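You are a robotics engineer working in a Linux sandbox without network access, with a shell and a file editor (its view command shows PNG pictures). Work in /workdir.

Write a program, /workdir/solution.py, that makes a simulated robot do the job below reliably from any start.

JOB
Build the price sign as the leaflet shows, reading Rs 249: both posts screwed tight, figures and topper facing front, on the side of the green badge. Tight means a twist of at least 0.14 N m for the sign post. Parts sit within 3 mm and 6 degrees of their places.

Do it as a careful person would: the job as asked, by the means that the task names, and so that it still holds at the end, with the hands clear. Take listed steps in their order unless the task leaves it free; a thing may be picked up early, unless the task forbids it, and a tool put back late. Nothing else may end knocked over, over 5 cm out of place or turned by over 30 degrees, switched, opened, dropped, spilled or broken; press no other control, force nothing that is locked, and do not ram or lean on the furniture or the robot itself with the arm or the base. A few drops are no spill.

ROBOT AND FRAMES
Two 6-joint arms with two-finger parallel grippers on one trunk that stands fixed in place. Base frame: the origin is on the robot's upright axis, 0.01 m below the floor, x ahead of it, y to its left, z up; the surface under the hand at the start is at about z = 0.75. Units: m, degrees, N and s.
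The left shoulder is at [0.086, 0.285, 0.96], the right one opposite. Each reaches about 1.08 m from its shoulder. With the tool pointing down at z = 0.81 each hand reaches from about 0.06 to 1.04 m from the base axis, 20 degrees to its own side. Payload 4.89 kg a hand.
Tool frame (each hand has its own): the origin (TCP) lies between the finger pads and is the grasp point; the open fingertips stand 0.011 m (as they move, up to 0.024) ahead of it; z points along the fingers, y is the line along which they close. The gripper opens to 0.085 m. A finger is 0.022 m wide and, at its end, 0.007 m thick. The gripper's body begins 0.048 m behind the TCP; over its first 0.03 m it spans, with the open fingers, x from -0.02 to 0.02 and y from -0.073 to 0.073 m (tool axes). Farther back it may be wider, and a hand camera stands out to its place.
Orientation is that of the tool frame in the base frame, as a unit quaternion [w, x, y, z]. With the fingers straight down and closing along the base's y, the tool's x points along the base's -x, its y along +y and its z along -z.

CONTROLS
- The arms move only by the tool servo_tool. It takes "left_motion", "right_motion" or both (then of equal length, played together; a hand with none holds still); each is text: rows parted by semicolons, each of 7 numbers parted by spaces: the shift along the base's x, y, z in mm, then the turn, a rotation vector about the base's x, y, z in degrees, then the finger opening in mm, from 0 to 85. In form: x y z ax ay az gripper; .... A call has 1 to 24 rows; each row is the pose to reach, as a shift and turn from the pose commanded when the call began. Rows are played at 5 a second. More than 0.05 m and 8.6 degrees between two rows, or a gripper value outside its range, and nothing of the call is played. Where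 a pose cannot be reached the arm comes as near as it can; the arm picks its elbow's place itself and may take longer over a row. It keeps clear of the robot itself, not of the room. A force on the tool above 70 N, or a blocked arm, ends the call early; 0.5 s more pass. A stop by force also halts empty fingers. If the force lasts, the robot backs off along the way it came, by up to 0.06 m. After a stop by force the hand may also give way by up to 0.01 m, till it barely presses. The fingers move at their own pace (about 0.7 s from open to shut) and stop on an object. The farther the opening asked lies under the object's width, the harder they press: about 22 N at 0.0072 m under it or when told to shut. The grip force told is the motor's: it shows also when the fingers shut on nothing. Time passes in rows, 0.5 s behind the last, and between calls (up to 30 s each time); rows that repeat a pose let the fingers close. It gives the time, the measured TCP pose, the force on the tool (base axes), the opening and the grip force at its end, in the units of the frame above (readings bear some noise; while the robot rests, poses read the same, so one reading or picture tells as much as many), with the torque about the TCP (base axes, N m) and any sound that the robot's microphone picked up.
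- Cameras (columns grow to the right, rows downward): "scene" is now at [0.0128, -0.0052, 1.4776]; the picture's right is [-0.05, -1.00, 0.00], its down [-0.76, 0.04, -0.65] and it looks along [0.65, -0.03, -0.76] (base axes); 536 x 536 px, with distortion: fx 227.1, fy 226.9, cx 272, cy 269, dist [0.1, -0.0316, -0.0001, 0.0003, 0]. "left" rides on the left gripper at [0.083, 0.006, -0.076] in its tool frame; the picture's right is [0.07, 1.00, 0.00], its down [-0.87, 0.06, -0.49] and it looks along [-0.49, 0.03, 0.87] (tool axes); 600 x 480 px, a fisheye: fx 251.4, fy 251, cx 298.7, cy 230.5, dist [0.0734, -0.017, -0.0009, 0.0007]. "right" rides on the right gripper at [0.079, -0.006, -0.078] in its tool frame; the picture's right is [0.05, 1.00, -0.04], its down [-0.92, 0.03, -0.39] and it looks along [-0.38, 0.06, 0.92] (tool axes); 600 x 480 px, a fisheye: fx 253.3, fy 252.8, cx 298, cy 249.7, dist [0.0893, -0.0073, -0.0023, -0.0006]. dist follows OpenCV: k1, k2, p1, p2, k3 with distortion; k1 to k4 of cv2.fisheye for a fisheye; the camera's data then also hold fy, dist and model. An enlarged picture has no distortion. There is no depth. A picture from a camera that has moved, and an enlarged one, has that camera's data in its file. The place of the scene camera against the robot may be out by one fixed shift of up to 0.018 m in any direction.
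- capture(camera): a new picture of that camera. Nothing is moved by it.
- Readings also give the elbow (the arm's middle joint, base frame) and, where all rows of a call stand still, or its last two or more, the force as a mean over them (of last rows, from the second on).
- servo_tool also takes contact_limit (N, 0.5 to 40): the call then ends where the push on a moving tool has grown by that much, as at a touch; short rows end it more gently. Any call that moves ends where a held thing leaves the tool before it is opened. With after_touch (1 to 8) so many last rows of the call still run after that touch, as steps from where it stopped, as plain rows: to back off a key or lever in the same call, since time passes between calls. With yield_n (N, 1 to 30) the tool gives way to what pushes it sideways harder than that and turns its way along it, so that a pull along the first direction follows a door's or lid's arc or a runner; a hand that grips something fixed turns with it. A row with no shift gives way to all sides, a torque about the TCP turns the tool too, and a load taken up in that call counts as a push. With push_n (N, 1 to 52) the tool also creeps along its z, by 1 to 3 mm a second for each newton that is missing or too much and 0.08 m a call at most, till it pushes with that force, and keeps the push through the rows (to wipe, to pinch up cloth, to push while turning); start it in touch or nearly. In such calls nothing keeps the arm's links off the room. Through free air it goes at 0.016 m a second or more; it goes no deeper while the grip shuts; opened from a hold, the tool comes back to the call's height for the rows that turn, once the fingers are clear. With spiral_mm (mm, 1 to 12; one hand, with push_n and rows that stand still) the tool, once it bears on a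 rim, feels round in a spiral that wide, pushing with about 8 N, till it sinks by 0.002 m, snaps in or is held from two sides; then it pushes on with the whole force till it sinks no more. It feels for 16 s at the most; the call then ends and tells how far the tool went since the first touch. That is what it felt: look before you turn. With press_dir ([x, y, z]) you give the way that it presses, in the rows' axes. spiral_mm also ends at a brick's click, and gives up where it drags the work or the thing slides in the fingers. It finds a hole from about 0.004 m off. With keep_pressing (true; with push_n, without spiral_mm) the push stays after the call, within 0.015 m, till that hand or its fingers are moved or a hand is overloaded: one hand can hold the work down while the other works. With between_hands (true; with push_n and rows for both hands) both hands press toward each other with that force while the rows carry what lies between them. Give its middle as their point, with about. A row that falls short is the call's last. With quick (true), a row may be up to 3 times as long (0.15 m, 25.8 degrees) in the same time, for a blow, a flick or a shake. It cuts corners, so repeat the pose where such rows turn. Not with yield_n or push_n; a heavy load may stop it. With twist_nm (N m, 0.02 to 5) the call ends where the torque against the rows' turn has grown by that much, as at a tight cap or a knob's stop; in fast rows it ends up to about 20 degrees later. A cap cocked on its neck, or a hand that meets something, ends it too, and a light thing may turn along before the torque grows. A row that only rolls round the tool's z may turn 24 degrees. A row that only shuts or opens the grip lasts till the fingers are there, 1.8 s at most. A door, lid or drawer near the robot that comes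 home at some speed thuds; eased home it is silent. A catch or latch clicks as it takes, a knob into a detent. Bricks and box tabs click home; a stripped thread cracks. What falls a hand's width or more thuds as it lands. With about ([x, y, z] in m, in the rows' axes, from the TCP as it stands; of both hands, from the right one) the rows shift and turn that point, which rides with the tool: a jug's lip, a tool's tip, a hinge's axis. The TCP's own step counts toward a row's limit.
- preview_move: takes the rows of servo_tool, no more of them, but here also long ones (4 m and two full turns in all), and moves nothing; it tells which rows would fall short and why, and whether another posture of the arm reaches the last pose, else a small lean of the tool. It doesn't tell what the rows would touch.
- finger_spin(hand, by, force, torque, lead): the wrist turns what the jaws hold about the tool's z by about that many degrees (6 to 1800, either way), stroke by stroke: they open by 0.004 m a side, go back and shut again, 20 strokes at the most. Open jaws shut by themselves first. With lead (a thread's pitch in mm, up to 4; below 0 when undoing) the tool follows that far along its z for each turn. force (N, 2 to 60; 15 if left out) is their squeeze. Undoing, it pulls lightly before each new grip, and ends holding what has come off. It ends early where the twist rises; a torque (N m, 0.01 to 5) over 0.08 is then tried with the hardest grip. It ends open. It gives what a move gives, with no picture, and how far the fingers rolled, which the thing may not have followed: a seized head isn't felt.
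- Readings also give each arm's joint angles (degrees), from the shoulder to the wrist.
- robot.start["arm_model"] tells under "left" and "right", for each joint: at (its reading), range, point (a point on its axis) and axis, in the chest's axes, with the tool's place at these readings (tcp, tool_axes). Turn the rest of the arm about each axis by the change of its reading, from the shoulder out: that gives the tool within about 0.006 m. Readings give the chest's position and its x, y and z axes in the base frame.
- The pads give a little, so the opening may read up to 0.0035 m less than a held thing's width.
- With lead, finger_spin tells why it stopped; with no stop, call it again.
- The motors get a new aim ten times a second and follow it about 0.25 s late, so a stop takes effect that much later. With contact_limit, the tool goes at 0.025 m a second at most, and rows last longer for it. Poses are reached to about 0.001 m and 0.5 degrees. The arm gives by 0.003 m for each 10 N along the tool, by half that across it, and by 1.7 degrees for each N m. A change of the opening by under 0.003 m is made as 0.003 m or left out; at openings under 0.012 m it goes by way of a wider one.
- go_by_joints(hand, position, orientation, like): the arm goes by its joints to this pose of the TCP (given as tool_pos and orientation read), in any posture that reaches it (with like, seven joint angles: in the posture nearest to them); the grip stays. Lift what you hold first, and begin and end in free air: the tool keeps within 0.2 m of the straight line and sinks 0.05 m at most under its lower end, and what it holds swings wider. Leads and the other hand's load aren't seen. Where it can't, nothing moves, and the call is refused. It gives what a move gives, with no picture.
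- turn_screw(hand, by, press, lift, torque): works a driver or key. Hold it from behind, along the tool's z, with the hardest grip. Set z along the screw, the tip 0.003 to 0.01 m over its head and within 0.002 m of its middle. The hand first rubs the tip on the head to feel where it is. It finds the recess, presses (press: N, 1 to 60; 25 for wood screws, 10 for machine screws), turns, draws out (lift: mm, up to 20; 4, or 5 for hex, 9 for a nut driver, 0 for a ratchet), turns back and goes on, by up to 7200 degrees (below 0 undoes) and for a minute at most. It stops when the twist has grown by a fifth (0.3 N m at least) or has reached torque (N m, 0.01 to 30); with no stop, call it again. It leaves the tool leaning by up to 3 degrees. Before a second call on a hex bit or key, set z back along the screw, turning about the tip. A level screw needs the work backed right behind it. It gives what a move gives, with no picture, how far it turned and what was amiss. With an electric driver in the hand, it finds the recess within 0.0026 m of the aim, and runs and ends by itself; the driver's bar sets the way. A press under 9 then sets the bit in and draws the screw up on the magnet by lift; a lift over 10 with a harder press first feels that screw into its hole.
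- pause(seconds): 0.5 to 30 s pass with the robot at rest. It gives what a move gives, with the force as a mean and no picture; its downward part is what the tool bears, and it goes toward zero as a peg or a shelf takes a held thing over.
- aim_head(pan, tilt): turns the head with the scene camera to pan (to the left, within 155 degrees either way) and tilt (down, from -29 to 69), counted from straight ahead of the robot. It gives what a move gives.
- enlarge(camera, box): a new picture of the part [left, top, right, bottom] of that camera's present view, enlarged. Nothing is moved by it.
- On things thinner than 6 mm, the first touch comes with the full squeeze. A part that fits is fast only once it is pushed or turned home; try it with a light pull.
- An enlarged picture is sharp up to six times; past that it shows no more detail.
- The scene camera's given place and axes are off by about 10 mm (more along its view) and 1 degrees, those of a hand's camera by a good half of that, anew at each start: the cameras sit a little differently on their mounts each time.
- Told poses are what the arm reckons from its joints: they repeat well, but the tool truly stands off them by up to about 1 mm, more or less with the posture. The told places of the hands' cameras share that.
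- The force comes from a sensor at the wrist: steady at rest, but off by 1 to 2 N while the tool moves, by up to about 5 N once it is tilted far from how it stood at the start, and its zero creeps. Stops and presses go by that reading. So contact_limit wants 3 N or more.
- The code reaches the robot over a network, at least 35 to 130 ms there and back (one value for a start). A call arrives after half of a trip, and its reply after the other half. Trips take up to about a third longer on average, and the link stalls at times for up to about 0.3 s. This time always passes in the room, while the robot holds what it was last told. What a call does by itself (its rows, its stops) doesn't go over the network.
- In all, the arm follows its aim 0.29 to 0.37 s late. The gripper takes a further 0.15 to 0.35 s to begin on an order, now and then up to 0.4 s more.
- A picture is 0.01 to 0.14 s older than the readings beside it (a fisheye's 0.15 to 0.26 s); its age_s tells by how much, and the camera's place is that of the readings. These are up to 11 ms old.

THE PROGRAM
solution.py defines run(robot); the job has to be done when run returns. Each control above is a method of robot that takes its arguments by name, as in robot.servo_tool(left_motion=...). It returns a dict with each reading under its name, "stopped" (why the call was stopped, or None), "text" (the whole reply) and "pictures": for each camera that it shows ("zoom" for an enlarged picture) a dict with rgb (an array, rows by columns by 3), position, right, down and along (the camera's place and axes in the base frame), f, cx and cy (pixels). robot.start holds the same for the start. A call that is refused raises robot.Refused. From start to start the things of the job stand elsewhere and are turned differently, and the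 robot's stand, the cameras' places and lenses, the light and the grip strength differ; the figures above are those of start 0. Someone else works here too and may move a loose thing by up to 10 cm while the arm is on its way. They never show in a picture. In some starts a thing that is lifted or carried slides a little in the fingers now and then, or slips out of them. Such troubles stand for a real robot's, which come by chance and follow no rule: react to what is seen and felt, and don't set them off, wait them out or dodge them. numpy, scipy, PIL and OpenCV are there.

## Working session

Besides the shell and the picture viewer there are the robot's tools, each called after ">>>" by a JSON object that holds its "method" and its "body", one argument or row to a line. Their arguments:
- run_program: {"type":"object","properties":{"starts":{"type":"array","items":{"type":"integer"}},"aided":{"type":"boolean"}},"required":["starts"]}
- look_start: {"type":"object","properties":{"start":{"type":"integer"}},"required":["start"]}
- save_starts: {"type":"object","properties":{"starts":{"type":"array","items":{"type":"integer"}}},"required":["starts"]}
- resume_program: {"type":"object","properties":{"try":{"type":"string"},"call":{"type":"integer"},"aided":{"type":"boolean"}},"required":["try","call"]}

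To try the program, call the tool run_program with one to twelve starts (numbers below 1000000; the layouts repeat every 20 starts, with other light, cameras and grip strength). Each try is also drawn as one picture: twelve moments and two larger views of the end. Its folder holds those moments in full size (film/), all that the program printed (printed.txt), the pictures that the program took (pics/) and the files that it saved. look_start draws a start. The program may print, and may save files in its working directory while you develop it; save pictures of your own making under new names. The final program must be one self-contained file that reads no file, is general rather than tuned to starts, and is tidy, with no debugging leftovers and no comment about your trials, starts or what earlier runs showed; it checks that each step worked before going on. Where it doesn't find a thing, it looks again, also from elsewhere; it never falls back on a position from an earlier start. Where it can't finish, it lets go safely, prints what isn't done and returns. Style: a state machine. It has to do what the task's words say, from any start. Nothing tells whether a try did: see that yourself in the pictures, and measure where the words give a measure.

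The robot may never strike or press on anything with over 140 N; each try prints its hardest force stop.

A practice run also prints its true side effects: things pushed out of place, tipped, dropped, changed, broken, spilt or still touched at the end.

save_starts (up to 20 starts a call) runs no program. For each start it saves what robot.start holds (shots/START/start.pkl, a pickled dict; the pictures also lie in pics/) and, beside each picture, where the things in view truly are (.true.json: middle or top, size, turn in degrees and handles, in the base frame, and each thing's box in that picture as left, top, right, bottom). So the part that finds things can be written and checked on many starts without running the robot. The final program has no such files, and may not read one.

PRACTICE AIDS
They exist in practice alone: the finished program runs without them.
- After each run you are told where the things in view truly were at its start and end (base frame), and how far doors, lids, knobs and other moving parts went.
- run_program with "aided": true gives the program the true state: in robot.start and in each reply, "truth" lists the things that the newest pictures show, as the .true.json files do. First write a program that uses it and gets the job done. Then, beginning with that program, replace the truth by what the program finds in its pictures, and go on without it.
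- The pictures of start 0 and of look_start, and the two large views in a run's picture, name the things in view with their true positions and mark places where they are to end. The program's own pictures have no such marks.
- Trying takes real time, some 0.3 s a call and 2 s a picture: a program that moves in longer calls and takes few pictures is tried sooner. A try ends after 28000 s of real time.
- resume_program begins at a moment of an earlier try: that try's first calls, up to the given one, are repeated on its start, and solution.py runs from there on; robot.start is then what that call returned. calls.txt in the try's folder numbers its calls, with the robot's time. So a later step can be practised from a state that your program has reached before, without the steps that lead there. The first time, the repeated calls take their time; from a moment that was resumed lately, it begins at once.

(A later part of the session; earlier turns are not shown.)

```bash
cd /workdir; cat src/10_geometry.py src/20_shapes.py src/30_vision.py
```

```text
import enum
import functools
import itertools
from collections import namedtuple

import cv2
import numpy as np
from scipy import ndimage
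from scipy.optimize import least_squares
from scipy.spatial.transform import Rotation

# ----------------------------------------------------------------------------
# Poses. Lengths are in mm, angles in degrees, poses are 4 x 4 matrices.
# ----------------------------------------------------------------------------

X, Y, Z = np.eye(3)


def shift(*xyz):
    pose = np.eye(4)
    pose[:3, 3] = np.ravel(xyz)
    return pose


def turn(rotation_vector):
    pose = np.eye(4)
    pose[:3, :3] = cv2.Rodrigues(np.radians(np.array(rotation_vector, float)))[0]
    return pose


def inverse(pose):
    return np.linalg.inv(pose)


def apply(pose, points):
    return np.asarray(points, float) @ pose[:3, :3].T + pose[:3, 3]


def place(pose):
    return pose[:3, 3].copy()


def unit(vectors):
    return vectors / (np.linalg.norm(vectors, axis=-1, keepdims=True) + 1e-12)


def pose_from(at, z, roughly_x):
    z = unit(np.array(z, float))
    y = unit(np.cross(z, roughly_x))
    pose = shift(at)
    pose[:3, :3] = np.array([np.cross(y, z), y, z]).T
    return pose


def wrap(angle, period=360.0):
    return (angle + period / 2) % period - period / 2


def bearing(vector):
    return float(np.degrees(np.arctan2(vector[1], vector[0])))


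def heading(pose):
    return bearing(pose[:3, 0])


def lean(pose):
    """Angle between the pose's z axis and the upright."""
    return float(np.degrees(np.arccos(np.clip(pose[2, 2], -1, 1))))


def slant(tool):
    """Angle by which the fingers are off pointing straight down."""
    return 180 - lean(tool)


def rotation_between(start, end):
    return Rotation.from_matrix(end[:3, :3] @ start[:3, :3].T).as_rotvec(degrees=True)


def angle_between(start, end):
    return float(np.linalg.norm(rotation_between(start, end)))


def distance(a, b):
    return float(np.linalg.norm(np.asarray(a) - np.asarray(b)))


def nudged(pose, offsets):
    """The pose shifted by offsets[:3] and turned in place by offsets[3:6]."""
    at = place(pose)
    return shift(at + offsets[:3]) @ turn(offsets[3:6]) @ shift(-at) @ pose


def block(centre, half):
    """The corners of a box."""
    return np.add(centre, list(itertools.product(*[(-size, size) for size in half])))


def block_round(points, margin):
    """The corners of an upright box that holds the points with a margin to its sides."""
    return block((points.min(0) + points.max(0)) / 2, np.ptp(points, axis=0) / 2 + (margin, margin, 0))


# ----------------------------------------------------------------------------
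# Shapes of the kit's parts and of the gripper.
# ----------------------------------------------------------------------------

def spaced(start, end, step):
    count = max(2, int(distance(start, end) / step))
    return start + np.outer((np.arange(count) + 0.5) / count, np.subtract(end, start))


def stacked(groups, columns):
    return [np.vstack([np.zeros((0, 3))] + [np.broadcast_to(g[i], g[0].shape) for g in groups])
            for i in range(columns)]


class Shape:
    """A solid made of boxes and upright rods, with rings and lines that show on it.

    boxes: (x0, x1, y0, y1, z0, z1); rods: (x, y, z0, z1, radius); rings: (x, y, z, radius);
    lines: (x0, y0, z0, x1, y1, z1). colour names the channel in which the solid stands out:
    "yellow" and "red" all over, "light" with its upper faces, None in none.
    """

    def __init__(self, boxes=(), rods=(), rings=(), lines=(), bevel=0.0, colour=None, scale=1.0):
        self.boxes = scale * np.reshape(boxes, (-1, 3, 2))
        self.rods = scale * np.reshape(rods, (-1, 5))
        self.bevel, self.colour = scale * bevel, colour
        self.hulls = np.vstack([self.boxes] + [[[(x - r, x + r), (y - r, y + r), (z0, z1)]]
                                               for x, y, z0, z1, r in self.rods])
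        self.low, self.high = self.hulls[:, :, 0].min(0), self.hulls[:, :, 1].max(0)
        self.middle = (self.low + self.high) / 2
        self.corners = np.array(list(itertools.product(*zip(self.low, self.high))))
        self.edges, self.skins = None, {}
        marks = [(spaced(a, b, 2.0), unit(b - a)) for a, b in scale * np.reshape(lines, (-1, 2, 3))]
        for x, y, z, radius in scale * np.reshape(rings, (-1, 4)):
            angles = np.linspace(0, 2 * np.pi, 24, endpoint=False)
            spokes = np.outer(np.cos(angles), X) + np.outer(np.sin(angles), Y)
            marks.append(((x, y, z) + radius * spokes, np.cross(Z, spokes)))
        self.marks = stacked(marks, 2)

    @property
    def plate(self):
        """The box that holds all the boxes."""
        return np.c_[self.boxes.min((0, 2)), self.boxes.max((0, 2))]

    def box_edges(self):
        """Points on the boxes' free edges, with the edge's direction and its two faces' normals."""
        if self.edges is None:
            axes, groups = np.eye(3), []
            for box, k, a, b in itertools.product(self.boxes, range(3), (0, 1), (0, 1)):
                i, j = (k + 1) % 3, (k + 2) % 3
                base = box[i, a] * axes[i] + box[j, b] * axes[j]
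                step = np.clip(np.ptp(box[k]) / 8, 1.0, 4.0)
                points = spaced(base + (box[k, 0] + self.bevel) * axes[k],
                                base + (box[k, 1] - self.bevel) * axes[k], step)
                groups.append((points, axes[k], (2 * a - 1) * axes[i], (2 * b - 1) * axes[j]))
            points, along, first, second = stacked(groups, 4)
            free = np.minimum(self.clearance(points + 0.3 * first - 0.1 * second),
                              self.clearance(points + 0.3 * second - 0.1 * first)) > 0
            self.edges = points[free], along[free], first[free], second[free]
        return self.edges

    def outline(self, eye, up, aloft=False):
        """Visible edge points, their directions, and the way in which the colour falls (or zero)."""
        points, along, first, second = self.box_edges()
        sees_first = np.sum(first * (eye - points), 1, keepdims=True) > 0
        sees_second = np.sum(second * (eye - points), 1, keepdims=True) > 0
        first_up = sees_first & (first @ up > 0.8)[:, None]
        second_up = sees_second & (second @ up > 0.8)[:, None]
        rim = sees_first != sees_second
        outward = unit(np.cross(along, points - eye))
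        outward *= np.sign(np.sum(outward * (first + second), 1, keepdims=True))
        points = points + self.bevel * (np.where(rim, outward, unit(first + second)) - first - second)
        if self.colour == "light":
            shown, falls = rim | first_up | second_up, first_up * second + second_up * first
        elif self.colour:
            shown, falls = rim, outward
        else:
            shown, falls = rim & (first_up | second_up), 0 * outward
        shown = shown[:, 0]
        groups = [(points[shown], along[shown], falls[shown]), (*self.marks, 0 * Z)]
        over_its_shadow = abs(up[2]) < 0.3 and not aloft
        for x, y, z0, z1, radius in self.rods[self.rods[:, 3] - self.rods[:, 2] > 5]:
            towards = (eye - (x, y, 0)) * (1, 1, 0)
            cosine = min(1.0, radius / (np.linalg.norm(towards) + 1e-9))
            for sine in np.sqrt(1 - cosine ** 2) * np.array([-1, 1]):
                side = cosine * unit(towards) + sine * np.cross(Z, unit(towards))
                line = spaced((x, y, z0 + 1) + radius * side, (x, y, z1 - 1) + radius * side, 2.0)
                groups.append((line, Z, side * bool(self.colour or over_its_shadow)))
        points, along, falls = stacked(groups, 3)
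        end_on = np.abs(np.sum(along * unit(points - eye), 1)) > 0.98
        shown = ~self.hides(eye, points) & ~end_on
        return points[shown], along[shown], falls[shown]

    def hides(self, eye, points, margin=0.0):
        """Which of the points lie behind the solid, seen from the eye."""
        rays = points - eye + 1e-9
        margin -= 0.3 * self.bevel + 0.2
        reach = (self.boxes + (-margin, margin) - eye[:, None]) / rays[:, None, :, None]
        enter, leave = reach.min(3).max(2), reach.max(3).min(2)
        hidden = ((enter < leave) & (enter < 1) & (enter > 0)).any(1)
        for x, y, z0, z1, radius in self.rods:
            start, flat = eye[:2] - (x, y), rays[:, :2]
            square = np.sum(flat ** 2, 1)
            nearest = -(flat @ start) / square
            half = np.sqrt(np.maximum(nearest ** 2 - (start @ start - (radius + margin) ** 2) / square, 0))
            ends = (np.array([z0 - margin, z1 + margin]) - eye[2]) / rays[:, 2:]
            enter, leave = np.maximum(nearest - half, ends.min(1)), np.minimum(nearest + half, ends.max(1))
            hidden |= (enter < leave) & (enter < 1) & (enter > 0)
        return hidden

    def clearance(self, points):
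        """Distance of each point from the solid; below zero inside it."""
        gaps = [np.abs(points - box.mean(1)) - np.ptp(box, axis=1) / 2 for box in self.boxes]
        gaps += [np.c_[np.linalg.norm(points[:, :2] - (x, y), axis=1) - radius,
                       np.abs(points[:, 2] - (z0 + z1) / 2) - (z1 - z0) / 2]
                 for x, y, z0, z1, radius in self.rods]
        return np.min([np.linalg.norm(np.maximum(gap, 0), axis=1) + np.minimum(gap.max(1), 0)
                       for gap in gaps], axis=0)

    def skin(self, step):
        """Points all over the boxes that hold the solid."""
        if step not in self.skins:
            grids = [np.stack(np.meshgrid(*[np.linspace(a, b, int(np.ceil((b - a) / step)) + 1) for a, b in box]), -1)
                     for box in self.hulls]
            self.skins[step] = np.vstack([grid[(grid[..., None] == box).any((3, 4))]
                                          for grid, box in zip(grids, self.hulls)])
        return self.skins[step]


class Thing:
    """A shape at a pose. support is the share of its outline that the last pictures confirmed."""

    def __init__(self, kind, shape, pose):
        self.kind, self.shape, self.pose = kind, shape, pose
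        self.support = 0.0
        self.label = None

    @property
    def middle(self):
        return apply(self.pose, self.shape.middle)

    @property
    def corners(self):
        return apply(self.pose, self.shape.corners)

    @property
    def skin(self):
        return apply(self.pose, self.shape.skin(4.0))

    @property
    def bottom(self):
        return apply(self.pose, self.shape.skin(500.0))[:, 2].min()

    @property
    def top(self):
        return self.corners[:, 2].max()

    @property
    def stands(self):
        return lean(self.pose) < 20

    def twin_at(self, pose):
        return Thing(self.kind, self.shape, pose)

    def turned_over(self, axis):
        """A twin in the same place, half a turn round one of its own axes."""
        middle = self.shape.plate.mean(1)
        return self.twin_at(self.pose @ shift(middle) @ turn(180 * axis) @ shift(-middle))

    def levelled(self):
        """A twin in the same place, with its most nearly level face quite level."""
        normal = self.pose[:3, np.abs(self.pose[2, :3]).argmax()]
        tilt = turn(np.degrees(np.sign(normal[2]) * np.cross(normal, Z)))
        return self.twin_at(shift(self.middle) @ tilt @ shift(-self.middle) @ self.pose)

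    def clearance(self, points):
        return self.shape.clearance(apply(inverse(self.pose), points))

    def least_clearance(self, points, most=30.0):
        points = apply(inverse(self.pose), points)
        near = np.all((points > self.shape.low - most) & (points < self.shape.high + most), axis=1)
        return self.shape.clearance(points[near]).min(initial=most)

    def hides(self, eye, points, margin):
        back = inverse(self.pose)
        return self.shape.hides(apply(back, eye), apply(back, points), margin)


# The kit's proportions; its true size is measured on the foot.
FOOT_TOP, BADGE_TOP, STUD_TOP, STUD_X = 14.0, 14.3, 26.0, 55.0
BADGE = np.array([(-39.9, -41.2, BADGE_TOP), (39.9, -41.2, BADGE_TOP),
                  (39.9, -23.2, BADGE_TOP), (-39.9, -23.2, BADGE_TOP)])
POST_SHOULDER, POST_TOP, THREAD_LENGTH, THREAD_PITCH = 70.0, 82.0, 3.75, 1.25
FRAME_TOP, SLOT_FLOOR, SLOT_PITCH, HOLE_X, HOLE_DEPTH = 58.0, 16.0, 45.5, 102.0, 14.0
TILE_TOP, TOPPER_TOP = 66.0, 84.0
FINGER_WIDTH = 22.0
BOARD_THICKNESS, BOARD_BACK, HOLDER_TOP = 12.0, 150.0, 11.0


def kit_shapes(scale):
    dividers = SLOT_PITCH * np.arange(-2, 3)
    frame = [(-111, 111, -9, 9, 0, SLOT_FLOOR), (-111, -93.2, -9, 9, SLOT_FLOOR, FRAME_TOP),
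             (93.2, 111, -9, 9, SLOT_FLOOR, FRAME_TOP), (-93.2, 93.2, 3, 6.4, SLOT_FLOOR, FRAME_TOP),
             (-93.2, 93.2, -5.8, -3.1, SLOT_FLOOR, 22.5)]
    frame += [(x - 1.5, x + 1.5, -3.1, 3, SLOT_FLOOR, 57.5) for x in dividers]
    frame += [(max(x - 4.3, -92.5), min(x + 4.3, 92.5), -5.8, -3.1, 22.5, 56) for x in dividers]
    return {
        "foot": Shape([(-100, 100, -42.5, 42.5, 0, FOOT_TOP)],
                      [(x, 0, FOOT_TOP, STUD_TOP - 1, 3.8) for x in (-STUD_X, STUD_X)],
                      [(x, 0, STUD_TOP, 3) for x in (-STUD_X, STUD_X)],
                      np.hstack([BADGE, np.roll(BADGE, 1, 0)]), bevel=2.5, scale=scale),
        "post": Shape(rods=[(0, 0, 0, 21.3, 12.9), (0, 0, 21.3, 23.5, 10.5), (0, 0, 25.6, POST_SHOULDER, 8),
                            (0, 0, 21.3, 26, 8), (0, 0, POST_SHOULDER, 80, 4.5), (0, 0, 79, POST_TOP, 3.3)],
                      rings=[(0, 0, 0.3, 12.9), (0, 0, 14, 12.9), (0, 0, 21.3, 12.9), (0, 0, 25.6, 8),
                             (0, 0, POST_SHOULDER, 8), (0, 0, POST_TOP, 3.3)], scale=scale),
        "frame": Shape(frame, rings=[(x, 0, FRAME_TOP, 4.6) for x in (-HOLE_X, HOLE_X)],
                       bevel=0.4, colour="light", scale=scale),
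        "tile": Shape([(-21, 21, -2.5, 2.5, 0, TILE_TOP)], bevel=0.7, colour="yellow", scale=scale),
        "topper": Shape([(-111, 111, -4, 4, 42.5, TOPPER_TOP)],
                        [(x, 0, 0, 42.5, 4) for x in (-HOLE_X, HOLE_X)], bevel=1.3, colour="red", scale=scale),
    }


def lying_post(shape, level, propped=0.0):
    """The pose of a post that lies on a level, with its top or its base propped up by so many degrees."""
    post = Thing("post", shape, turn((95.8 - propped) * X))
    return shift((level - post.bottom) * Z) @ post.pose


def fingertip(opening):
    """How far the fingertips stand ahead of the TCP."""
    return float(np.interp(opening, (0, 25, 40, 55, 70, 85), (24.2, 24.0, 22.8, 20.3, 16.5, 11.0)))


@functools.lru_cache(50)
def gripper_shape(opening, camera_place):
    half, tip = opening / 2, fingertip(opening)
    knuckle, elbow = half + 31, 62 + opening / 8
    side = [(11, half, half + 7, tip - 7, tip), (11, half, half + 13.5, tip - 34, tip - 7),
            (14, half, half + 14, tip - 44, tip - 34), (19, half, half + 15, -50, tip - 44),
            (8, half, knuckle, tip - 53, tip - 44), (8, half, (knuckle + elbow) / 2, -48, tip - 53),
            (8, 30, elbow, -95, -48)]
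    boxes = [(-x, x, *sorted((sign * y0, sign * y1)), z0, z1)
             for x, y0, y1, z0, z1 in side for sign in (-1, 1)]
    x, y, z = camera_place
    boxes += [(-20, 20, -40, 40, -98, -48), (-40, 40, -40, 40, -200, -98),
              (x - 22, x + 22, y - 20, y + 20, z - 42, z - 3)]
    return Shape(boxes)


# ----------------------------------------------------------------------------
# Seeing: pictures, edge fits and searches.
# ----------------------------------------------------------------------------

def camera_pose(picture):
    pose = shift(1000 * np.asarray(picture["position"]))
    axes = np.array([picture["right"], picture["down"], picture["along"]]).T
    pose[:3, :3] = Rotation.from_matrix(axes).as_matrix()
    return pose


def zoom_box(lens, pose, points):
    """The square of a camera's plain picture that holds the points."""
    rays = apply(inverse(pose), points)
    angle = np.minimum(np.arctan2(np.linalg.norm(rays[:, :2], axis=1), rays[:, 2]), 1.0)
    radius = angle if lens.get("model") == "fisheye" else np.tan(angle)
    k1, k2 = lens.get("dist", (0, 0))[:2]
    radius = radius * (1 + k1 * radius ** 2 + k2 * radius ** 4)
    pixels = (lens["cx"], lens["cy"]) + lens["f"] * radius[:, None] * unit(rays[:, :2])
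    size = np.array(lens["rgb"].shape[1::-1])
    half = np.clip(np.ptp(pixels, axis=0).max() / 2 + 5, size.max() / 12, size.min() / 2)
    middle = np.clip((pixels.min(0) + pixels.max(0)) / 2, half, size - half)
    return [int(v) for v in (*(middle - half), *(middle + half))]


def channel(rgb, name):
    red, green, blue = np.moveaxis(rgb, -1, 0)
    if name == "yellow":
        return (np.minimum(red, green) - blue) / (np.maximum(red, green) + 10)
    if name == "red":
        return (red - np.maximum(green, blue)) / (red + 10)
    if name == "green":
        return (green - np.maximum(red, blue)) / (green + 10)
    if name == "brown":
        return (red - blue) / (red + blue + 10)
    return np.log((red + green + blue) / 3 + 10)


class View:
    """An enlarged picture with its camera's pose, and the grippers that stood in its way."""

    def __init__(self, picture, pose, blockers=()):
        self.rgb = cv2.GaussianBlur(picture["rgb"].astype(np.float32), (0, 0), 0.8)
        self.f = picture["f"]
        self.centre = np.array([picture["cx"], picture["cy"]]) - 0.5
        self.told, self.pose, self.blockers = camera_pose(picture), pose, list(blockers)
        self.grain = float(np.median(np.linalg.norm(np.diff(self.rgb[::4], axis=1), axis=2)))

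    @property
    def eye(self):
        return place(self.pose)

    def project(self, points, pose=None):
        rays = apply(inverse(self.pose if pose is None else pose), points)
        return self.f * rays[..., :2] / np.maximum(rays[..., 2:], 1.0) + self.centre

    def on_level(self, pixels, height):
        rays = np.c_[(pixels - self.centre) / self.f, np.ones(len(pixels))] @ self.pose[:3, :3].T
        return self.eye + rays * ((height - self.eye[2]) / np.minimum(rays[:, 2:], -1e-3))

    def sample(self, pixels):
        pixels = pixels.astype(np.float32)
        return cv2.remap(self.rgb, pixels[..., 0], pixels[..., 1], cv2.INTER_LINEAR,
                         borderMode=cv2.BORDER_REPLICATE)

    def shows(self, points, others=()):
        """Which points lie in the picture, with no gripper or other thing before them."""
        pixels = self.project(points)
        shown = np.all((pixels > 4) & (pixels < np.array(self.rgb.shape[1::-1]) - 5), axis=1)
        for things, margin in ((self.blockers, 1.0), (others, 0.5)):
            for thing in things:
                shown[shown] = ~thing.hides(self.eye, points[shown], margin)
        return shown

    def covered_by(self, things):
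        """The pixels that the things take up, with a margin."""
        covered = np.zeros(self.rgb.shape[:2], np.uint8)
        for thing in things:
            for hull in thing.shape.hulls + (-1.5, 1.5):
                points = apply(thing.pose, list(itertools.product(*np.linspace(*hull.T, 7).T)))
                ahead = points[(points - self.eye) @ self.pose[:3, 2] > 20]
                if len(ahead):
                    cv2.fillConvexPoly(covered, cv2.convexHull(self.project(ahead).astype(np.int32)), 1)
        return covered > 0


class Edges:
    """The picture's edges that lie nearest to a shape's outline, within a reach in mm."""

    def __init__(self, view, camera, shape, pose, reach, others=()):
        back = inverse(pose)
        points, along, falls = shape.outline(apply(back, place(camera)), unit(back[:3, 2]), pose[2, 3] > 45)
        shown = view.shows(apply(pose, points), others)
        self.points, along, falls = points[shown], along[shown], falls[shown]
        self.pixels = self.normals = np.zeros((0, 2))
        self.found = self.close = np.zeros(0, bool)
        self.per_mm = view.f / apply(inverse(camera) @ pose, shape.middle)[2].clip(50)
        self.reach = float(np.clip(reach * self.per_mm, 2.5, 40))
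        if not shown.any():
            return
        pixels = view.project(apply(pose, self.points), camera)
        tangents = unit(view.project(apply(pose, self.points + 0.2 * along), camera) - pixels)
        self.normals = tangents[:, ::-1] * (-1, 1)
        falls = view.project(apply(pose, self.points + 0.2 * falls), camera) - pixels
        sign = np.sign(np.sum(falls * self.normals, 1, keepdims=True))
        steps = np.arange(-int(2 * self.reach) - 3, int(2 * self.reach) + 4) / 2
        across = pixels[:, None] + steps[:, None] * self.normals[:, None]
        profile = np.mean([view.sample(across + k * tangents[:, None]) for k in range(-2, 3)], axis=0)
        slope = np.linalg.norm(profile[:, 2:] - profile[:, :-2], axis=2)
        before, here, after = slope[:, 1:-3], slope[:, 2:-2], slope[:, 3:-1]
        tone = channel(profile, shape.colour)
        fall = sign * (tone[:, :-6] - tone[:, 6:])
        least = 0.6 + 1.5 * view.grain
        peaks = (here >= before) & (here > after) & (here > least) & ((sign == 0) | (fall > 0.04))
        steps = steps[3:-3]
        merit = peaks * np.sqrt(here) * np.exp(-(steps / self.reach) ** 2)
        best = np.arange(len(merit)), merit.argmax(1)
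        curve = np.minimum(before[best] - 2 * here[best] + after[best], -1e-6)
        offsets = steps[best[1]] + np.clip(0.25 * (before[best] - after[best]) / curve, -0.5, 0.5)
        self.pixels = pixels + offsets[:, None] * self.normals
        self.found = peaks.any(1)
        self.close = self.found & (np.abs(offsets) < max(1.0, 0.35 * self.per_mm))

    def misfit(self, view, camera, pose):
        gaps = view.project(apply(pose, self.points), camera) - self.pixels
        return np.sum(gaps * self.normals, 1)[self.found]


def fit_edges(views, shapes, layout, spread, reaches, others=()):
    """Finds the offsets at which the shapes' outlines lie on the pictures' edges.

    layout(offsets) gives the shapes' poses and the cameras' poses; spread is how far each offset
    is expected to go. Returns the offsets and, for each shape, the share of its outline confirmed.
    """
    spread = np.array(spread, float)
    free = np.flatnonzero(spread)
    offsets = np.zeros(len(spread))

    def match(reach):
        poses, cameras = layout(offsets)
        things = [Thing("", shape, pose) for shape, pose in zip(shapes, poses)]
        return {(i, j): Edges(view, cameras[j], shape, poses[i], reach,
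                              [*others, *things[:i], *things[i + 1:]])
                for i, shape in enumerate(shapes) for j, view in enumerate(views)}

    def misfit(edges, at):
        poses, cameras = layout(at)
        return np.concatenate([e.misfit(views[j], cameras[j], poses[i]) / (0.25 * e.reach)
                               for (i, j), e in edges.items()])

    for reach in reaches:
        edges = match(reach)
        gaps = misfit(edges, offsets)
        slopes = np.array([(misfit(edges, offsets + 1e-3 * spread * (np.arange(len(spread)) == k)) - gaps) / 1e-3
                           for k in free]).T
        step = np.zeros(len(free))
        for softness in (16, 4, 1, 1, 1, 1):
            weighted = slopes.T * (0.3 / (1 + (gaps + slopes @ step) ** 2 / softness))
            step = np.linalg.solve(weighted @ slopes + np.eye(len(free)),
                                   -weighted @ gaps - offsets[free] / spread[free])
        offsets[free] += step * spread[free]
    edges = match(reaches[-1])
    close = [np.concatenate([edges[i, j].close for j in range(len(views))]) for i in range(len(shapes))]
    return offsets, [hits.sum() / max(len(hits), 20) for hits in close]


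def settle(thing, views, spread, others=(), axes=None, restarts=0):
    """Moves the thing to where the pictures show it.

    spread is how far it may be off, along and about the given axes (else upright ones at its middle).
    A poor fit is tried anew from poses round about.
    """
    axes = shift(thing.middle) if axes is None else axes
    held = inverse(axes) @ thing.pose
    best, thing.support = np.zeros(6), -1.0
    for jolt in [np.zeros(6), *np.random.default_rng(0).uniform(-1, 1, (restarts, 6))]:
        def layout(offsets, start=best + jolt * spread):
            return [axes @ nudged(np.eye(4), start + offsets) @ held], [view.pose for view in views]

        offsets, (support,) = fit_edges(views, [thing.shape], layout, spread, (3, 2, 1, 0.7), others)
        if support > thing.support + 0.01:
            best = best + jolt * spread + offsets
            thing.pose, thing.support = layout(offsets)[0][0], support
        if thing.support > 0.75:
            break
    return thing


def settle_slid(part, views, axes, others):
    """Like settle, for a part that may have slid far along the axes' z, and swung about their y."""
    held, best = inverse(axes) @ part.pose, part.twin_at(part.pose)
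    swings = range(-42, 43, 3 if part.shape.high[0] > 50 else 7)
    for swing, across in itertools.product(sorted(swings, key=abs), (0, -6, 6)):
        for along in range(0, 41, 4):
            twin = part.twin_at(axes @ shift(across, 0, along) @ turn(swing * Y) @ held)
            if settle(twin, views, (3, 0.7, 3, 0.4, 4, 0.5), others, axes).support > best.support + 0.01:
                best = twin
        if best.support > (0.48 if part.kind == "frame" else 0.65):
            break
    tipped = settle(part.twin_at(best.pose), views, (2, 1, 2, 3, 2, 1), others, axes, restarts=10)
    best = tipped if tipped.support > best.support + 0.07 else best
    part.pose, part.support = best.pose, best.support


def settle_together(part, axes, spread, carriers, views, others):
    """Fits a part and what it goes on, as one body, to two hands' views; the second may be a little off.

    Returns the share of the carriers' outline that is confirmed.
    """
    middle = shift(part.middle)

    def layout(offsets):
        slide = axes @ nudged(np.eye(4), offsets[:6]) @ inverse(axes)
        move = middle @ nudged(np.eye(4), offsets[6:12]) @ inverse(middle)
        return ([slide @ part.pose] + [move @ carrier.pose for carrier in carriers],
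                [views[0].pose, shift(offsets[12:]) @ views[1].pose])

    things = [part, *carriers]
    offsets, supports = fit_edges(views, [thing.shape for thing in things], layout,
                                  (*spread, 1.5, 1.5, 0.5, 0.2, 0.1, 0.7, 0.7, 0.7, 0.7),
                                  (2.5, 2, 1.5, 1, 0.7, 0.5), others)
    for thing, pose, support in zip(things, layout(offsets)[0], supports):
        thing.pose, thing.support = pose, support
    views[1].pose = shift(offsets[12:]) @ views[1].pose
    return np.mean(supports[1:] or [1.0])


def find_badge(view, height):
    """The foot's rough pose with the badge's corners in the picture, for both ways round.

    The likelier way, with the dark foot behind the badge, comes first. Empty if no badge shows.
    """
    green = channel(view.rgb, "green")
    behind = np.array([[(x, y, 0) for x in range(-35, 36, 10)] for y in (30, 40, 50)])
    for level in (0.08, 0.14, 0.2, 0.03):
        patches = cv2.morphologyEx((green > level).astype(np.uint8), cv2.MORPH_OPEN, np.ones((3, 3)))
        outlines = cv2.findContours(patches, cv2.RETR_EXTERNAL, cv2.CHAIN_APPROX_NONE)[0]
        for outline in sorted(outlines, key=cv2.contourArea, reverse=True)[:8]:
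            flat = view.on_level(outline[:, 0], height)[:, :2].astype(np.float32)
            middle, (length, width), angle = cv2.minAreaRect(flat)
            if length < width:
                length, width, angle = width, length, angle + 90
            if 64 < length < 95 and 10 < width < 26 and cv2.contourArea(flat) > 0.75 * length * width:
                corners = np.sign(BADGE - BADGE.mean(0)) * (length / 2, width / 2, 0)
                badges = sorted((shift(*middle, height) @ turn((angle + flip) * Z) for flip in (0, 180)),
                                key=lambda badge: np.median(view.sample(view.project(apply(badge, behind)))))
                return [(badge @ shift(-BADGE.mean(0)), view.project(apply(badge, corners))) for badge in badges]
    return []


def calibrate(views, corners, rough_foot):
    """From views of the foot: its pose as this arm reckons, the camera's mount error, the kit's scale."""
    spread = np.array([20, 20, 20, 0.15, 0.15, 5, 5, 5, 5, 0.6, 0.6, 0.6, 0.05])

    def unpack(values):
        return rough_foot @ nudged(np.eye(4), values[:6]), nudged(np.eye(4), values[6:12]), 1 + values[12]

    def layout(values):
        foot, mount_error, scale = unpack(values)
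        return [np.diag([scale, scale, scale, 1])], [inverse(foot) @ view.told @ mount_error for view in views]

    def corner_misfit(values):
        (pose,), cameras = layout(values)
        return np.concatenate([(view.project(apply(pose, BADGE), camera) - seen).ravel()
                               for view, camera, seen in zip(views, cameras, corners)] + [values / spread])

    start = least_squares(corner_misfit, np.zeros(13), x_scale=spread, loss="soft_l1", f_scale=2).x
    for view, camera in zip(views, layout(start)[1]):
        for blocker in view.blockers:
            blocker.pose = camera @ inverse(view.pose) @ blocker.pose
        view.pose = camera
    rest, (support,) = fit_edges(views, [kit_shapes(1.0)["foot"]], lambda rest: layout(start + rest),
                                 spread, (3, 3, 2, 1.5, 1, 0.7, 0.7))
    return (*unpack(start + rest), support)
```

```bash
cd /workdir; cat src/35_search.py src/37_scene.py
```

```text
class Ground:
    """Views of a patch of the work surface. The first three, less the known things, are laid flat at a pixel a mm."""

    def __init__(self, views, centre, half, known):
        self.views, self.corner, self.size = views, np.array(centre[:2]) - half, 2 * half
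        self.pictures = [view.rgb.copy() for view in views[:3]]
        self.fields = {}
        self.leave_out(known)

    def leave_out(self, things):
        for view, picture in zip(self.views, self.pictures):
            picture[view.covered_by(things)] = np.nan
        self.fields = {}

    def laid_flat(self, pictures, height):
        square = self.size * np.array([(0.4, 0.4), (0.6, 0.4), (0.6, 0.6), (0.4, 0.6)], np.float32)
        for view, picture in zip(self.views, pictures):
            pixels = view.project(np.c_[self.corner + square, np.full(4, height)]).astype(np.float32)
            yield cv2.warpPerspective(picture, cv2.getPerspectiveTransform(pixels, square),
                                      (self.size, self.size), borderValue=(np.nan,) * 3)

    def field(self, height):
        """The direction of the edges on which the views agree, as cosine and sine of twice its angle."""
        if height not in self.fields:
            each = []
            for view, flat in zip(self.views, self.laid_flat(self.pictures, height)):
                down, across = np.gradient(flat, axis=(0, 1))
                xx, yy, xy = (np.sum(a * b, 2) for a, b in ((across, across), (down, down), (across, down)))
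                each.append(np.array([yy - xx, -2 * xy]) / (xx + yy + (2 + 3 * view.grain) ** 2))
            self.fields[height] = (np.nansum(each, 0) / np.isfinite(each).sum(0).clip(2)).astype(np.float32)
        return self.fields[height]

    def likely_poses(self, shape, resting, count):
        """The poses at which the shape's outline from above best matches the edges, each after its score."""
        resting = shift(-apply(resting, shape.middle) * (1, 1, 0)) @ resting
        points, along, _ = shape.outline(apply(inverse(resting), 3000 * Z), resting[2, :3])
        some = slice(None, None, len(points) // 60 + 1)
        points, along = apply(resting, points[some]), along[some] @ resting[:3, :3].T
        radius = int(np.linalg.norm(points[:, :2], axis=1).max()) + 2
        heights = 4 * np.round(points[:, 2] / 4)
        fields = {height: np.pad(self.field(height), ((0,), (radius,), (radius,))) for height in set(heights)}
        period = 180 if len(shape.boxes) and lean(resting) < 1 else 360
        best = np.zeros((self.size // 2,) * 2, np.float32)
        headings = np.zeros_like(best)
        for angle in np.arange(0, period, np.degrees(2.5 / radius) if radius > 16 else period):
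            spots = np.round(apply(turn(angle * Z), points)).astype(int) + radius
            twice = 2 * (np.arctan2(along[:, 1], along[:, 0]) + np.radians(angle)).astype(np.float32)
            score = np.zeros_like(best)
            for (x, y, _), height, cosine, sine in zip(spots, heights, np.cos(twice), np.sin(twice)):
                part = fields[height][:, y:y + self.size:2, x:x + self.size:2]
                score += cosine * part[0] + sine * part[1]
            headings[score > best] = angle
            best = np.maximum(best, score)
        best /= len(points)
        peaks = np.argwhere((best == ndimage.maximum_filter(best, 7)) & (best > 0.22))
        return [(best[y, x], shift(*(self.corner + (2 * x, 2 * y)), 0) @ turn(headings[y, x] * Z) @ resting)
                for y, x in sorted(peaks, key=lambda peak: -best[tuple(peak)])[:count]]

    def spots(self, mask, step, height):
        spots = self.corner + step * np.argwhere(mask[::step, ::step])[:, ::-1]
        return np.c_[spots, np.full(len(spots), height)]

    def holders(self):
        """Points on top of the board's wooden pegs, racks and sockets."""
        whole = [view.rgb for view in self.views[:3]]
        brown = [channel(flat, "brown") for flat in self.laid_flat(whole, HOLDER_TOP - 2)]
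        votes = np.array([cv2.morphologyEx(np.nan_to_num(tone, nan=-1), cv2.MORPH_TOPHAT, np.ones((31, 31))) > 0.1
                          for tone in brown])
        hidden = np.isnan([flat[..., 0] for flat in self.laid_flat(self.pictures, HOLDER_TOP - 2)])
        wooden = (votes | hidden).all(0) & (votes.sum(0) > 1)
        return self.spots(ndimage.binary_opening(wooden, np.ones((4, 4))), 2, HOLDER_TOP)

    def board(self):
        """Points just under the top of the board, which is greyer than the table."""
        brown = np.fmin.reduce(channel(np.array(list(self.laid_flat(self.pictures, 0))), "brown"))
        board, table = np.nanpercentile(brown, (5, 90))
        grey = (brown < (board + table) / 2) & (table - board > 0.06)
        return self.spots(ndimage.binary_opening(ndimage.binary_closing(grey), np.ones((7, 7))), 4, -2.5)


def find_leaflet(view):
    """A list with the white leaflet that leans back behind the board, found by its lower edge; empty if there is none."""
    table = np.stack(np.meshgrid(np.arange(-400, 400, 2), BOARD_BACK + np.arange(0, 170, 2), -BOARD_THICKNESS), -1)[:, :, 0]
    light = channel(view.sample(view.project(table)), "light")
    white = ndimage.binary_opening(light > np.percentile(light, (30, 97)).mean(), np.ones((3, 3)))
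    edge = table[white.argmax(0), np.arange(table.shape[1])][white.any(0)]
    if len(edge) < 100:
        return []
    dx, dy, x, y = cv2.fitLine(edge[:, :2].astype(np.float32), cv2.DIST_L1, 0, 0.01, 0.01).ravel()
    pose = shift(x, y, -BOARD_THICKNESS) @ turn(wrap(bearing((dx, dy)), 180) * Z)
    along, off, _ = apply(inverse(pose), edge).T
    along = along[np.abs(off) < 25]
    return [Thing("leaflet", Shape([(along.min(), along.max(), 0, 40, 0, 340)], colour="light"), pose @ turn(-33 * X))]


class Silhouettes:
    """The patches of a plate's colour that no known thing accounts for. They tell its pose, however it fell."""

    def __init__(self, views, shape, known):
        self.views, self.patches, self.bare, self.to_rim = views, [], [], []
        self.middle, self.half = shape.plate.mean(1), np.ptp(shape.plate, axis=1) / 2
        contrast, gap = (0.45, 7) if shape.colour == "light" else (0.6, 3)
        for view in views:
            tone = channel(view.rgb, shape.colour)
            usual, most = np.percentile(tone, (50, 99.9))
            patches = tone > usual + max(0.15, contrast * (most - usual))
            patches = ndimage.binary_fill_holes(ndimage.binary_closing(patches, iterations=gap))
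            patches &= ~view.covered_by([thing for thing in known if thing.shape.colour == shape.colour])
            bare = ~patches & ~view.covered_by([thing for thing in known + view.blockers if thing.kind != "foot"])
            self.patches.append(patches)
            self.bare.append(np.pad(bare[4:-4, 4:-4], 4))
            self.to_rim.append(ndimage.distance_transform_edt(~(patches & ndimage.binary_dilation(self.bare[-1]))))

    @staticmethod
    def pixels(view, points):
        pixels = (view.project(points) + 0.5).clip(0, np.subtract(view.rgb.shape[1::-1], 1)).astype(int)
        return pixels[..., 1], pixels[..., 0]

    def lumps(self, low, high):
        """Groups of points between two corners that show in the colour twice or more, and never as bare ground."""
        points = np.stack(np.meshgrid(*map(np.arange, low, high, (4, 4, 4))), -1)
        votes = 0
        for view, patches, bare in zip(self.views, self.patches, self.bare):
            votes += (patches - 100 * bare)[self.pixels(view, points)]
        groups = ndimage.label(ndimage.binary_dilation(votes > 1))[0][votes > 1]
        sizes = np.bincount(groups)
        return [points[votes > 1][groups == group] for group in np.argsort(-sizes)[:4] if sizes[group] > 40]

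    def misfit(self, middles, axes, reach):
        """For plates at many poses, how far their rims are from those of the patches, in shares of the reach."""
        outward = np.repeat([X, -X, Z, -Z], 8, 0)
        rim = (outward + np.cross(outward, Y) * np.tile(np.linspace(-0.9, 0.9, 8), 4)[:, None]) * self.half
        total = 0.0
        for view, patches, bare, to_rim in zip(self.views, self.patches, self.bare, self.to_rim):
            eyes = (view.eye - middles)[:, None] @ axes
            face = np.sign(eyes[..., 1] * np.sum((rim - eyes) * outward, 2))
            at = self.pixels(view, middles[:, None] + (rim + face[..., None] * self.half * Y) @ axes.swapaxes(1, 2))
            gaps = to_rim[at] * ((middles - view.eye) @ view.pose[:3, 2:3]).clip(100) / view.f / reach
            total += np.minimum(gaps, 0.75 + 0.25 * patches[at] + 0.75 * bare[at]).mean(1)
        return total

    def likely_pose(self, lump, random):
        """The pose in the lump that best matches the patches. Poses are thrown at random and then improved."""
        axes = Rotation.from_quat(random.normal(size=(12000, 4))).as_matrix()
        middles = random.choice(lump, 12000) + np.sum(axes * self.half * random.uniform(-1, 1, (12000, 1, 3)) ** 3, 2)
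        for reach, count in ((16, 400), (10, 150), (6, 60), (4, 20), (2.5, 8), (2.5, 1)):
            best = np.argsort(self.misfit(middles, axes, reach))[:count]
            for _ in range(10):
                jolts = reach * random.normal(size=(10 * count, 6)) * np.tile(np.linspace(0, 0.5, 10), count)[:, None]
                turns = Rotation.from_rotvec(jolts[:, 3:] / self.half[[2, 0, 0]]).as_matrix()
                middles, axes = middles[best].repeat(10, 0) + jolts[:, :3], axes[best].repeat(10, 0) @ turns
                best = 10 * np.arange(count) + self.misfit(middles, axes, reach).reshape(-1, 10).argmin(1)
            middles, axes = middles[best], axes[best]
        return pose_from(middles[0], axes[0, :, 2], axes[0, :, 0]) @ shift(-self.middle)


# The strokes of the tiles' figures, as x and y from the tile's top left corner.
FIGURES = {
    "Rs": [(8, 43, 8, 23, 13, 23, 16, 27, 13, 32, 10, 32, 19, 43), (33, 30, 28, 29, 26, 32, 33, 39, 31, 43, 25, 42)],
    "2": [(12, 18, 16, 15, 21, 14, 27, 17, 29, 24, 26, 32, 13, 50, 31, 50)],
    "4": [(26, 52, 26, 14, 10, 39, 33, 39)],
    "5": [(29, 14, 17, 14, 17, 28, 22, 28, 28, 32, 30, 39, 27, 47, 20, 50, 12, 47)],
    "7": [(11, 14, 30, 14, 15, 51)],
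    "9": [(16, 51, 28, 36, 31, 26, 28, 17, 21, 14, 14, 17, 11, 25, 14, 33, 21, 36, 27, 35)],
}


def front_face(thing, views, others, size):
    """A plate's front laid flat from the view that shows it best, and where it shows; None if none does."""
    (x0, x1), (front, _), (z0, z1) = thing.shape.boxes[0]
    across, down = np.meshgrid(np.linspace(x0, x1, size[0]), np.linspace(z1, z0, size[1]))
    points = apply(thing.pose, np.stack([across, np.full_like(across, front), down], -1))
    best, best_merit = None, 0.0
    for view in views:
        squareness = -thing.pose[:3, 1] @ unit(view.eye - points.mean((0, 1)))
        if squareness > 0.25:
            shown = view.shows(points.reshape(-1, 3), others).reshape(across.shape)
            if shown.mean() > 0.5 and squareness * shown.mean() ** 2 > best_merit:
                best, best_merit = (view.sample(view.project(points)), shown), squareness * shown.mean() ** 2
    return best


def read_front(thing, views, others):
    """How sure it is what a tile's or the topper's front says, and what: "" if blank, None if unclear."""
    face = front_face(thing, views, others, (43, 67) if thing.kind == "tile" else (222, 42))
    if face is None:
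        return 0.0, None
    rgb, shown = face
    if thing.kind == "topper":
        green = rgb[8:-8, 20:-20, 1][shown[8:-8, 20:-20]]
        letters = np.mean(green > 1.5 * np.percentile(green, 30) + 8)
        return (1.0, "offer") if letters > 0.15 else (0.5, "") if letters < 0.05 else (0.0, None)
    light = rgb[..., :2].sum(2)
    ink = 1 - light / cv2.morphologyEx(light, cv2.MORPH_CLOSE, np.ones((15, 15))).clip(1)
    ink, shown = ink[6:51, 4:-4], shown[6:51, 4:-4]
    if np.sum((ink > 0.2)[:32] & shown[:32]) < 0.02 * shown[:32].sum():
        return 0.5, ""
    likeness = {}
    for label, strokes in FIGURES.items():
        figure = cv2.polylines(np.zeros((67, 43), np.uint8), [np.reshape(stroke, (-1, 2)) for stroke in strokes],
                               False, 1, 4 // len(strokes))
        figure = cv2.GaussianBlur(figure.astype(np.float32), (0, 0), 1.2)
        likeness[label] = max(np.corrcoef(ink[shown], figure[6 + y:51 + y, 4 + x:x - 4][shown])[0, 1]
                              for x, y in itertools.product(range(-2, 3), range(-3, 4)))
    second, first = sorted(likeness, key=likeness.get)[-2:]
    return (likeness[first], first) if likeness[first] > max(0.65, likeness[second] + 0.05) else (0.0, None)


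class Scene:
    """What is known to be where. fixtures are points on the board and its holders."""

    PIECES = {"topper": 1, "tile": 8, "frame": 1, "post": 2}
    ON_THE_LEVEL = (2.5, 2.5, 0.5, 0.3, 0.3, 5.0)
    ANYHOW = (2.5, 2.5, 2.5, 4.0, 4.0, 4.0)
    CONFIRMED = 0.55

    def __init__(self, scale, foot_pose):
        self.scale = scale
        self.shapes = kit_shapes(scale)
        self.foot = Thing("foot", self.shapes["foot"], foot_pose)
        self.sign = [self.foot]
        self.loose, self.bystanders, self.surveyed = [], [], []
        self.fixtures = np.zeros((0, 3))
        self.random = np.random.default_rng(0)

    def but(self, *left_out):
        return [thing for thing in self.sign + self.loose + self.bystanders if thing not in left_out]

    def missing(self, kind):
        return self.PIECES[kind] - sum(thing.kind == kind for thing in self.but())

    def is_on_foot(self, thing):
        return self.foot.clearance([thing.middle * (1, 1, 0)])[0] < 1

    def knows_round(self, point):
        return any(np.abs(point - centre)[:2].max() < 130 for centre in self.surveyed)

    def room_for(self, body, *ignored):
        """How far a thing stays from the table and from all that is known, up to 30 mm."""
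        points = body.skin
        return min(points[:, 2].min() + BOARD_THICKNESS + 2.5, body.least_clearance(self.fixtures),
                   *(thing.least_clearance(points) for thing in self.but(body, *ignored)))

    def update(self, views, centre, fallen):
        """Drops what has gone from the patch round the centre, and adds what is new there.

        With fallen, things are also looked for as a fall may have left them.
        """
        self.surveyed.append(centre)
        for thing in list(self.loose):
            if sum(view.shows(thing.corners, self.but(thing)).mean() > 0.7 for view in views) > 1:
                spread = self.ON_THE_LEVEL if lean(thing.pose) < 2 else self.ANYHOW
                if settle(thing, views, spread, self.but(thing), restarts=4).support < self.CONFIRMED:
                    self.loose.remove(thing)
        ground = Ground(views, centre, 190, self.but())
        for kind in ("topper", "tile", "frame"):
            self.add_by_outline(ground, kind, [np.eye(4)], self.ON_THE_LEVEL, self.CONFIRMED + 0.12 * fallen)
            while fallen and self.missing(kind) and self.add_by_colour(ground, centre, kind):
                pass
        elsewhere = np.abs(self.fixtures - centre)[:, :2].max(1) > 130
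        self.fixtures = np.vstack([self.fixtures[elsewhere], ground.holders(), ground.board()])
        post, levels = self.shapes["post"], (0, -BOARD_THICKNESS, FOOT_TOP) if fallen else (0,)
        for level in self.scale * np.array(levels):
            self.add_by_outline(ground, "post", [shift(level * Z), lying_post(post, level)], self.ON_THE_LEVEL)
        if fallen:
            propped = [lying_post(post, level, angle) for level in levels[:2] for angle in (-16, -8, 8, 16, 24)]
            self.add_by_outline(ground, "post", propped, self.ANYHOW)
        for thing in self.unread():
            self.read(thing, views)

    def add_by_outline(self, ground, kind, restings, spread, least=CONFIRMED):
        """Adds the things of a kind that rest in one of the given ways."""
        shape, count = self.shapes[kind], self.missing(kind)
        guesses = [guess for resting in restings if count for guess in ground.likely_poses(shape, resting, count + 3)]
        for score, pose in sorted(guesses, key=lambda guess: -guess[0]):
            thing = Thing(kind, shape, pose)
            if self.missing(kind) and score > (0.29 if kind == "post" else 0.38) and not self.is_taken(thing):
                self.add_best(ground, [thing, thing.turned_over(Z)] if kind == "frame" else [thing], spread, least)

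    def add_by_colour(self, ground, centre, kind):
        """Adds one plate of a kind, in whatever pose. False if there is none."""
        silhouettes = Silhouettes(ground.views, self.shapes[kind], self.but())
        low, high = centre[:2] - 220, np.minimum(centre[:2] + 220, (np.inf, BOARD_BACK + 90))
        for lump in silhouettes.lumps((*low, 2 - BOARD_THICKNESS), (*high, 190)):
            thing = Thing(kind, self.shapes[kind], silhouettes.likely_pose(lump, self.random))
            axes = (0 * X, X, Y, Z)[:{"tile": 1, "topper": 2, "frame": 4}[kind]]
            twins = [twin.turned_over(axis) for twin in (thing.levelled(), thing) for axis in axes]
            if self.add_best(ground, twins, self.ANYHOW):
                return True
        return False

    def add_best(self, ground, twins, spread, least=CONFIRMED):
        """Adds the twin that fits the views best. False if even that one has less than the least support."""
        thing = max((settle(twin, ground.views, spread, self.but()) for twin in twins), key=lambda twin: twin.support)
        if 0.25 < thing.support < 0.7:
            settle(thing, ground.views, spread, self.but(), restarts=12)
        if thing.support < least or self.is_taken(thing):
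            return False
        self.loose.append(thing)
        ground.leave_out([thing])
        return True

    def is_taken(self, thing):
        """Whether something else is known to be in the thing's place."""
        points = apply(thing.pose, thing.shape.skin(3.0))
        points = points[thing.clearance(points) < 1]
        return (any(np.mean(other.clearance(points) < -1) > 0.03 for other in self.but(thing))
                or thing.bottom < -BOARD_THICKNESS - 6
                or thing.kind == "post" and np.sum(thing.clearance(self.fixtures) < 0) > 25)

    def unread(self):
        return [thing for thing in self.loose if thing.kind in ("tile", "topper") and not thing.label]

    def read(self, thing, views):
        """Notes what a tile or the topper says, and on which side."""
        twins = [thing.turned_over(axis) for axis in (0 * Z, Z, Y, X)[:4 if thing.kind == "tile" else 2]]
        readings = [(*read_front(twin, views, self.but(thing)), twin) for twin in twins]
        _, label, twin = max(readings, key=lambda reading: reading[0] + 0.1 * reading[2].stands)
        if label:
            thing.pose, thing.label = twin.pose, label
        elif label == "":
            thing.pose = twin.turned_over(Z).pose
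            thing.label = "offer" if thing.kind == "topper" else thing.label

    def take_off_sign(self, thing):
        """Counts the thing as loose again, if it was seen at all."""
        self.sign.remove(thing)
        if thing.support > self.CONFIRMED:
            self.loose.append(thing)

    def move_sign(self, foot_pose):
        move = foot_pose @ inverse(self.foot.pose)
        for thing in self.sign:
            thing.pose = move @ thing.pose
```

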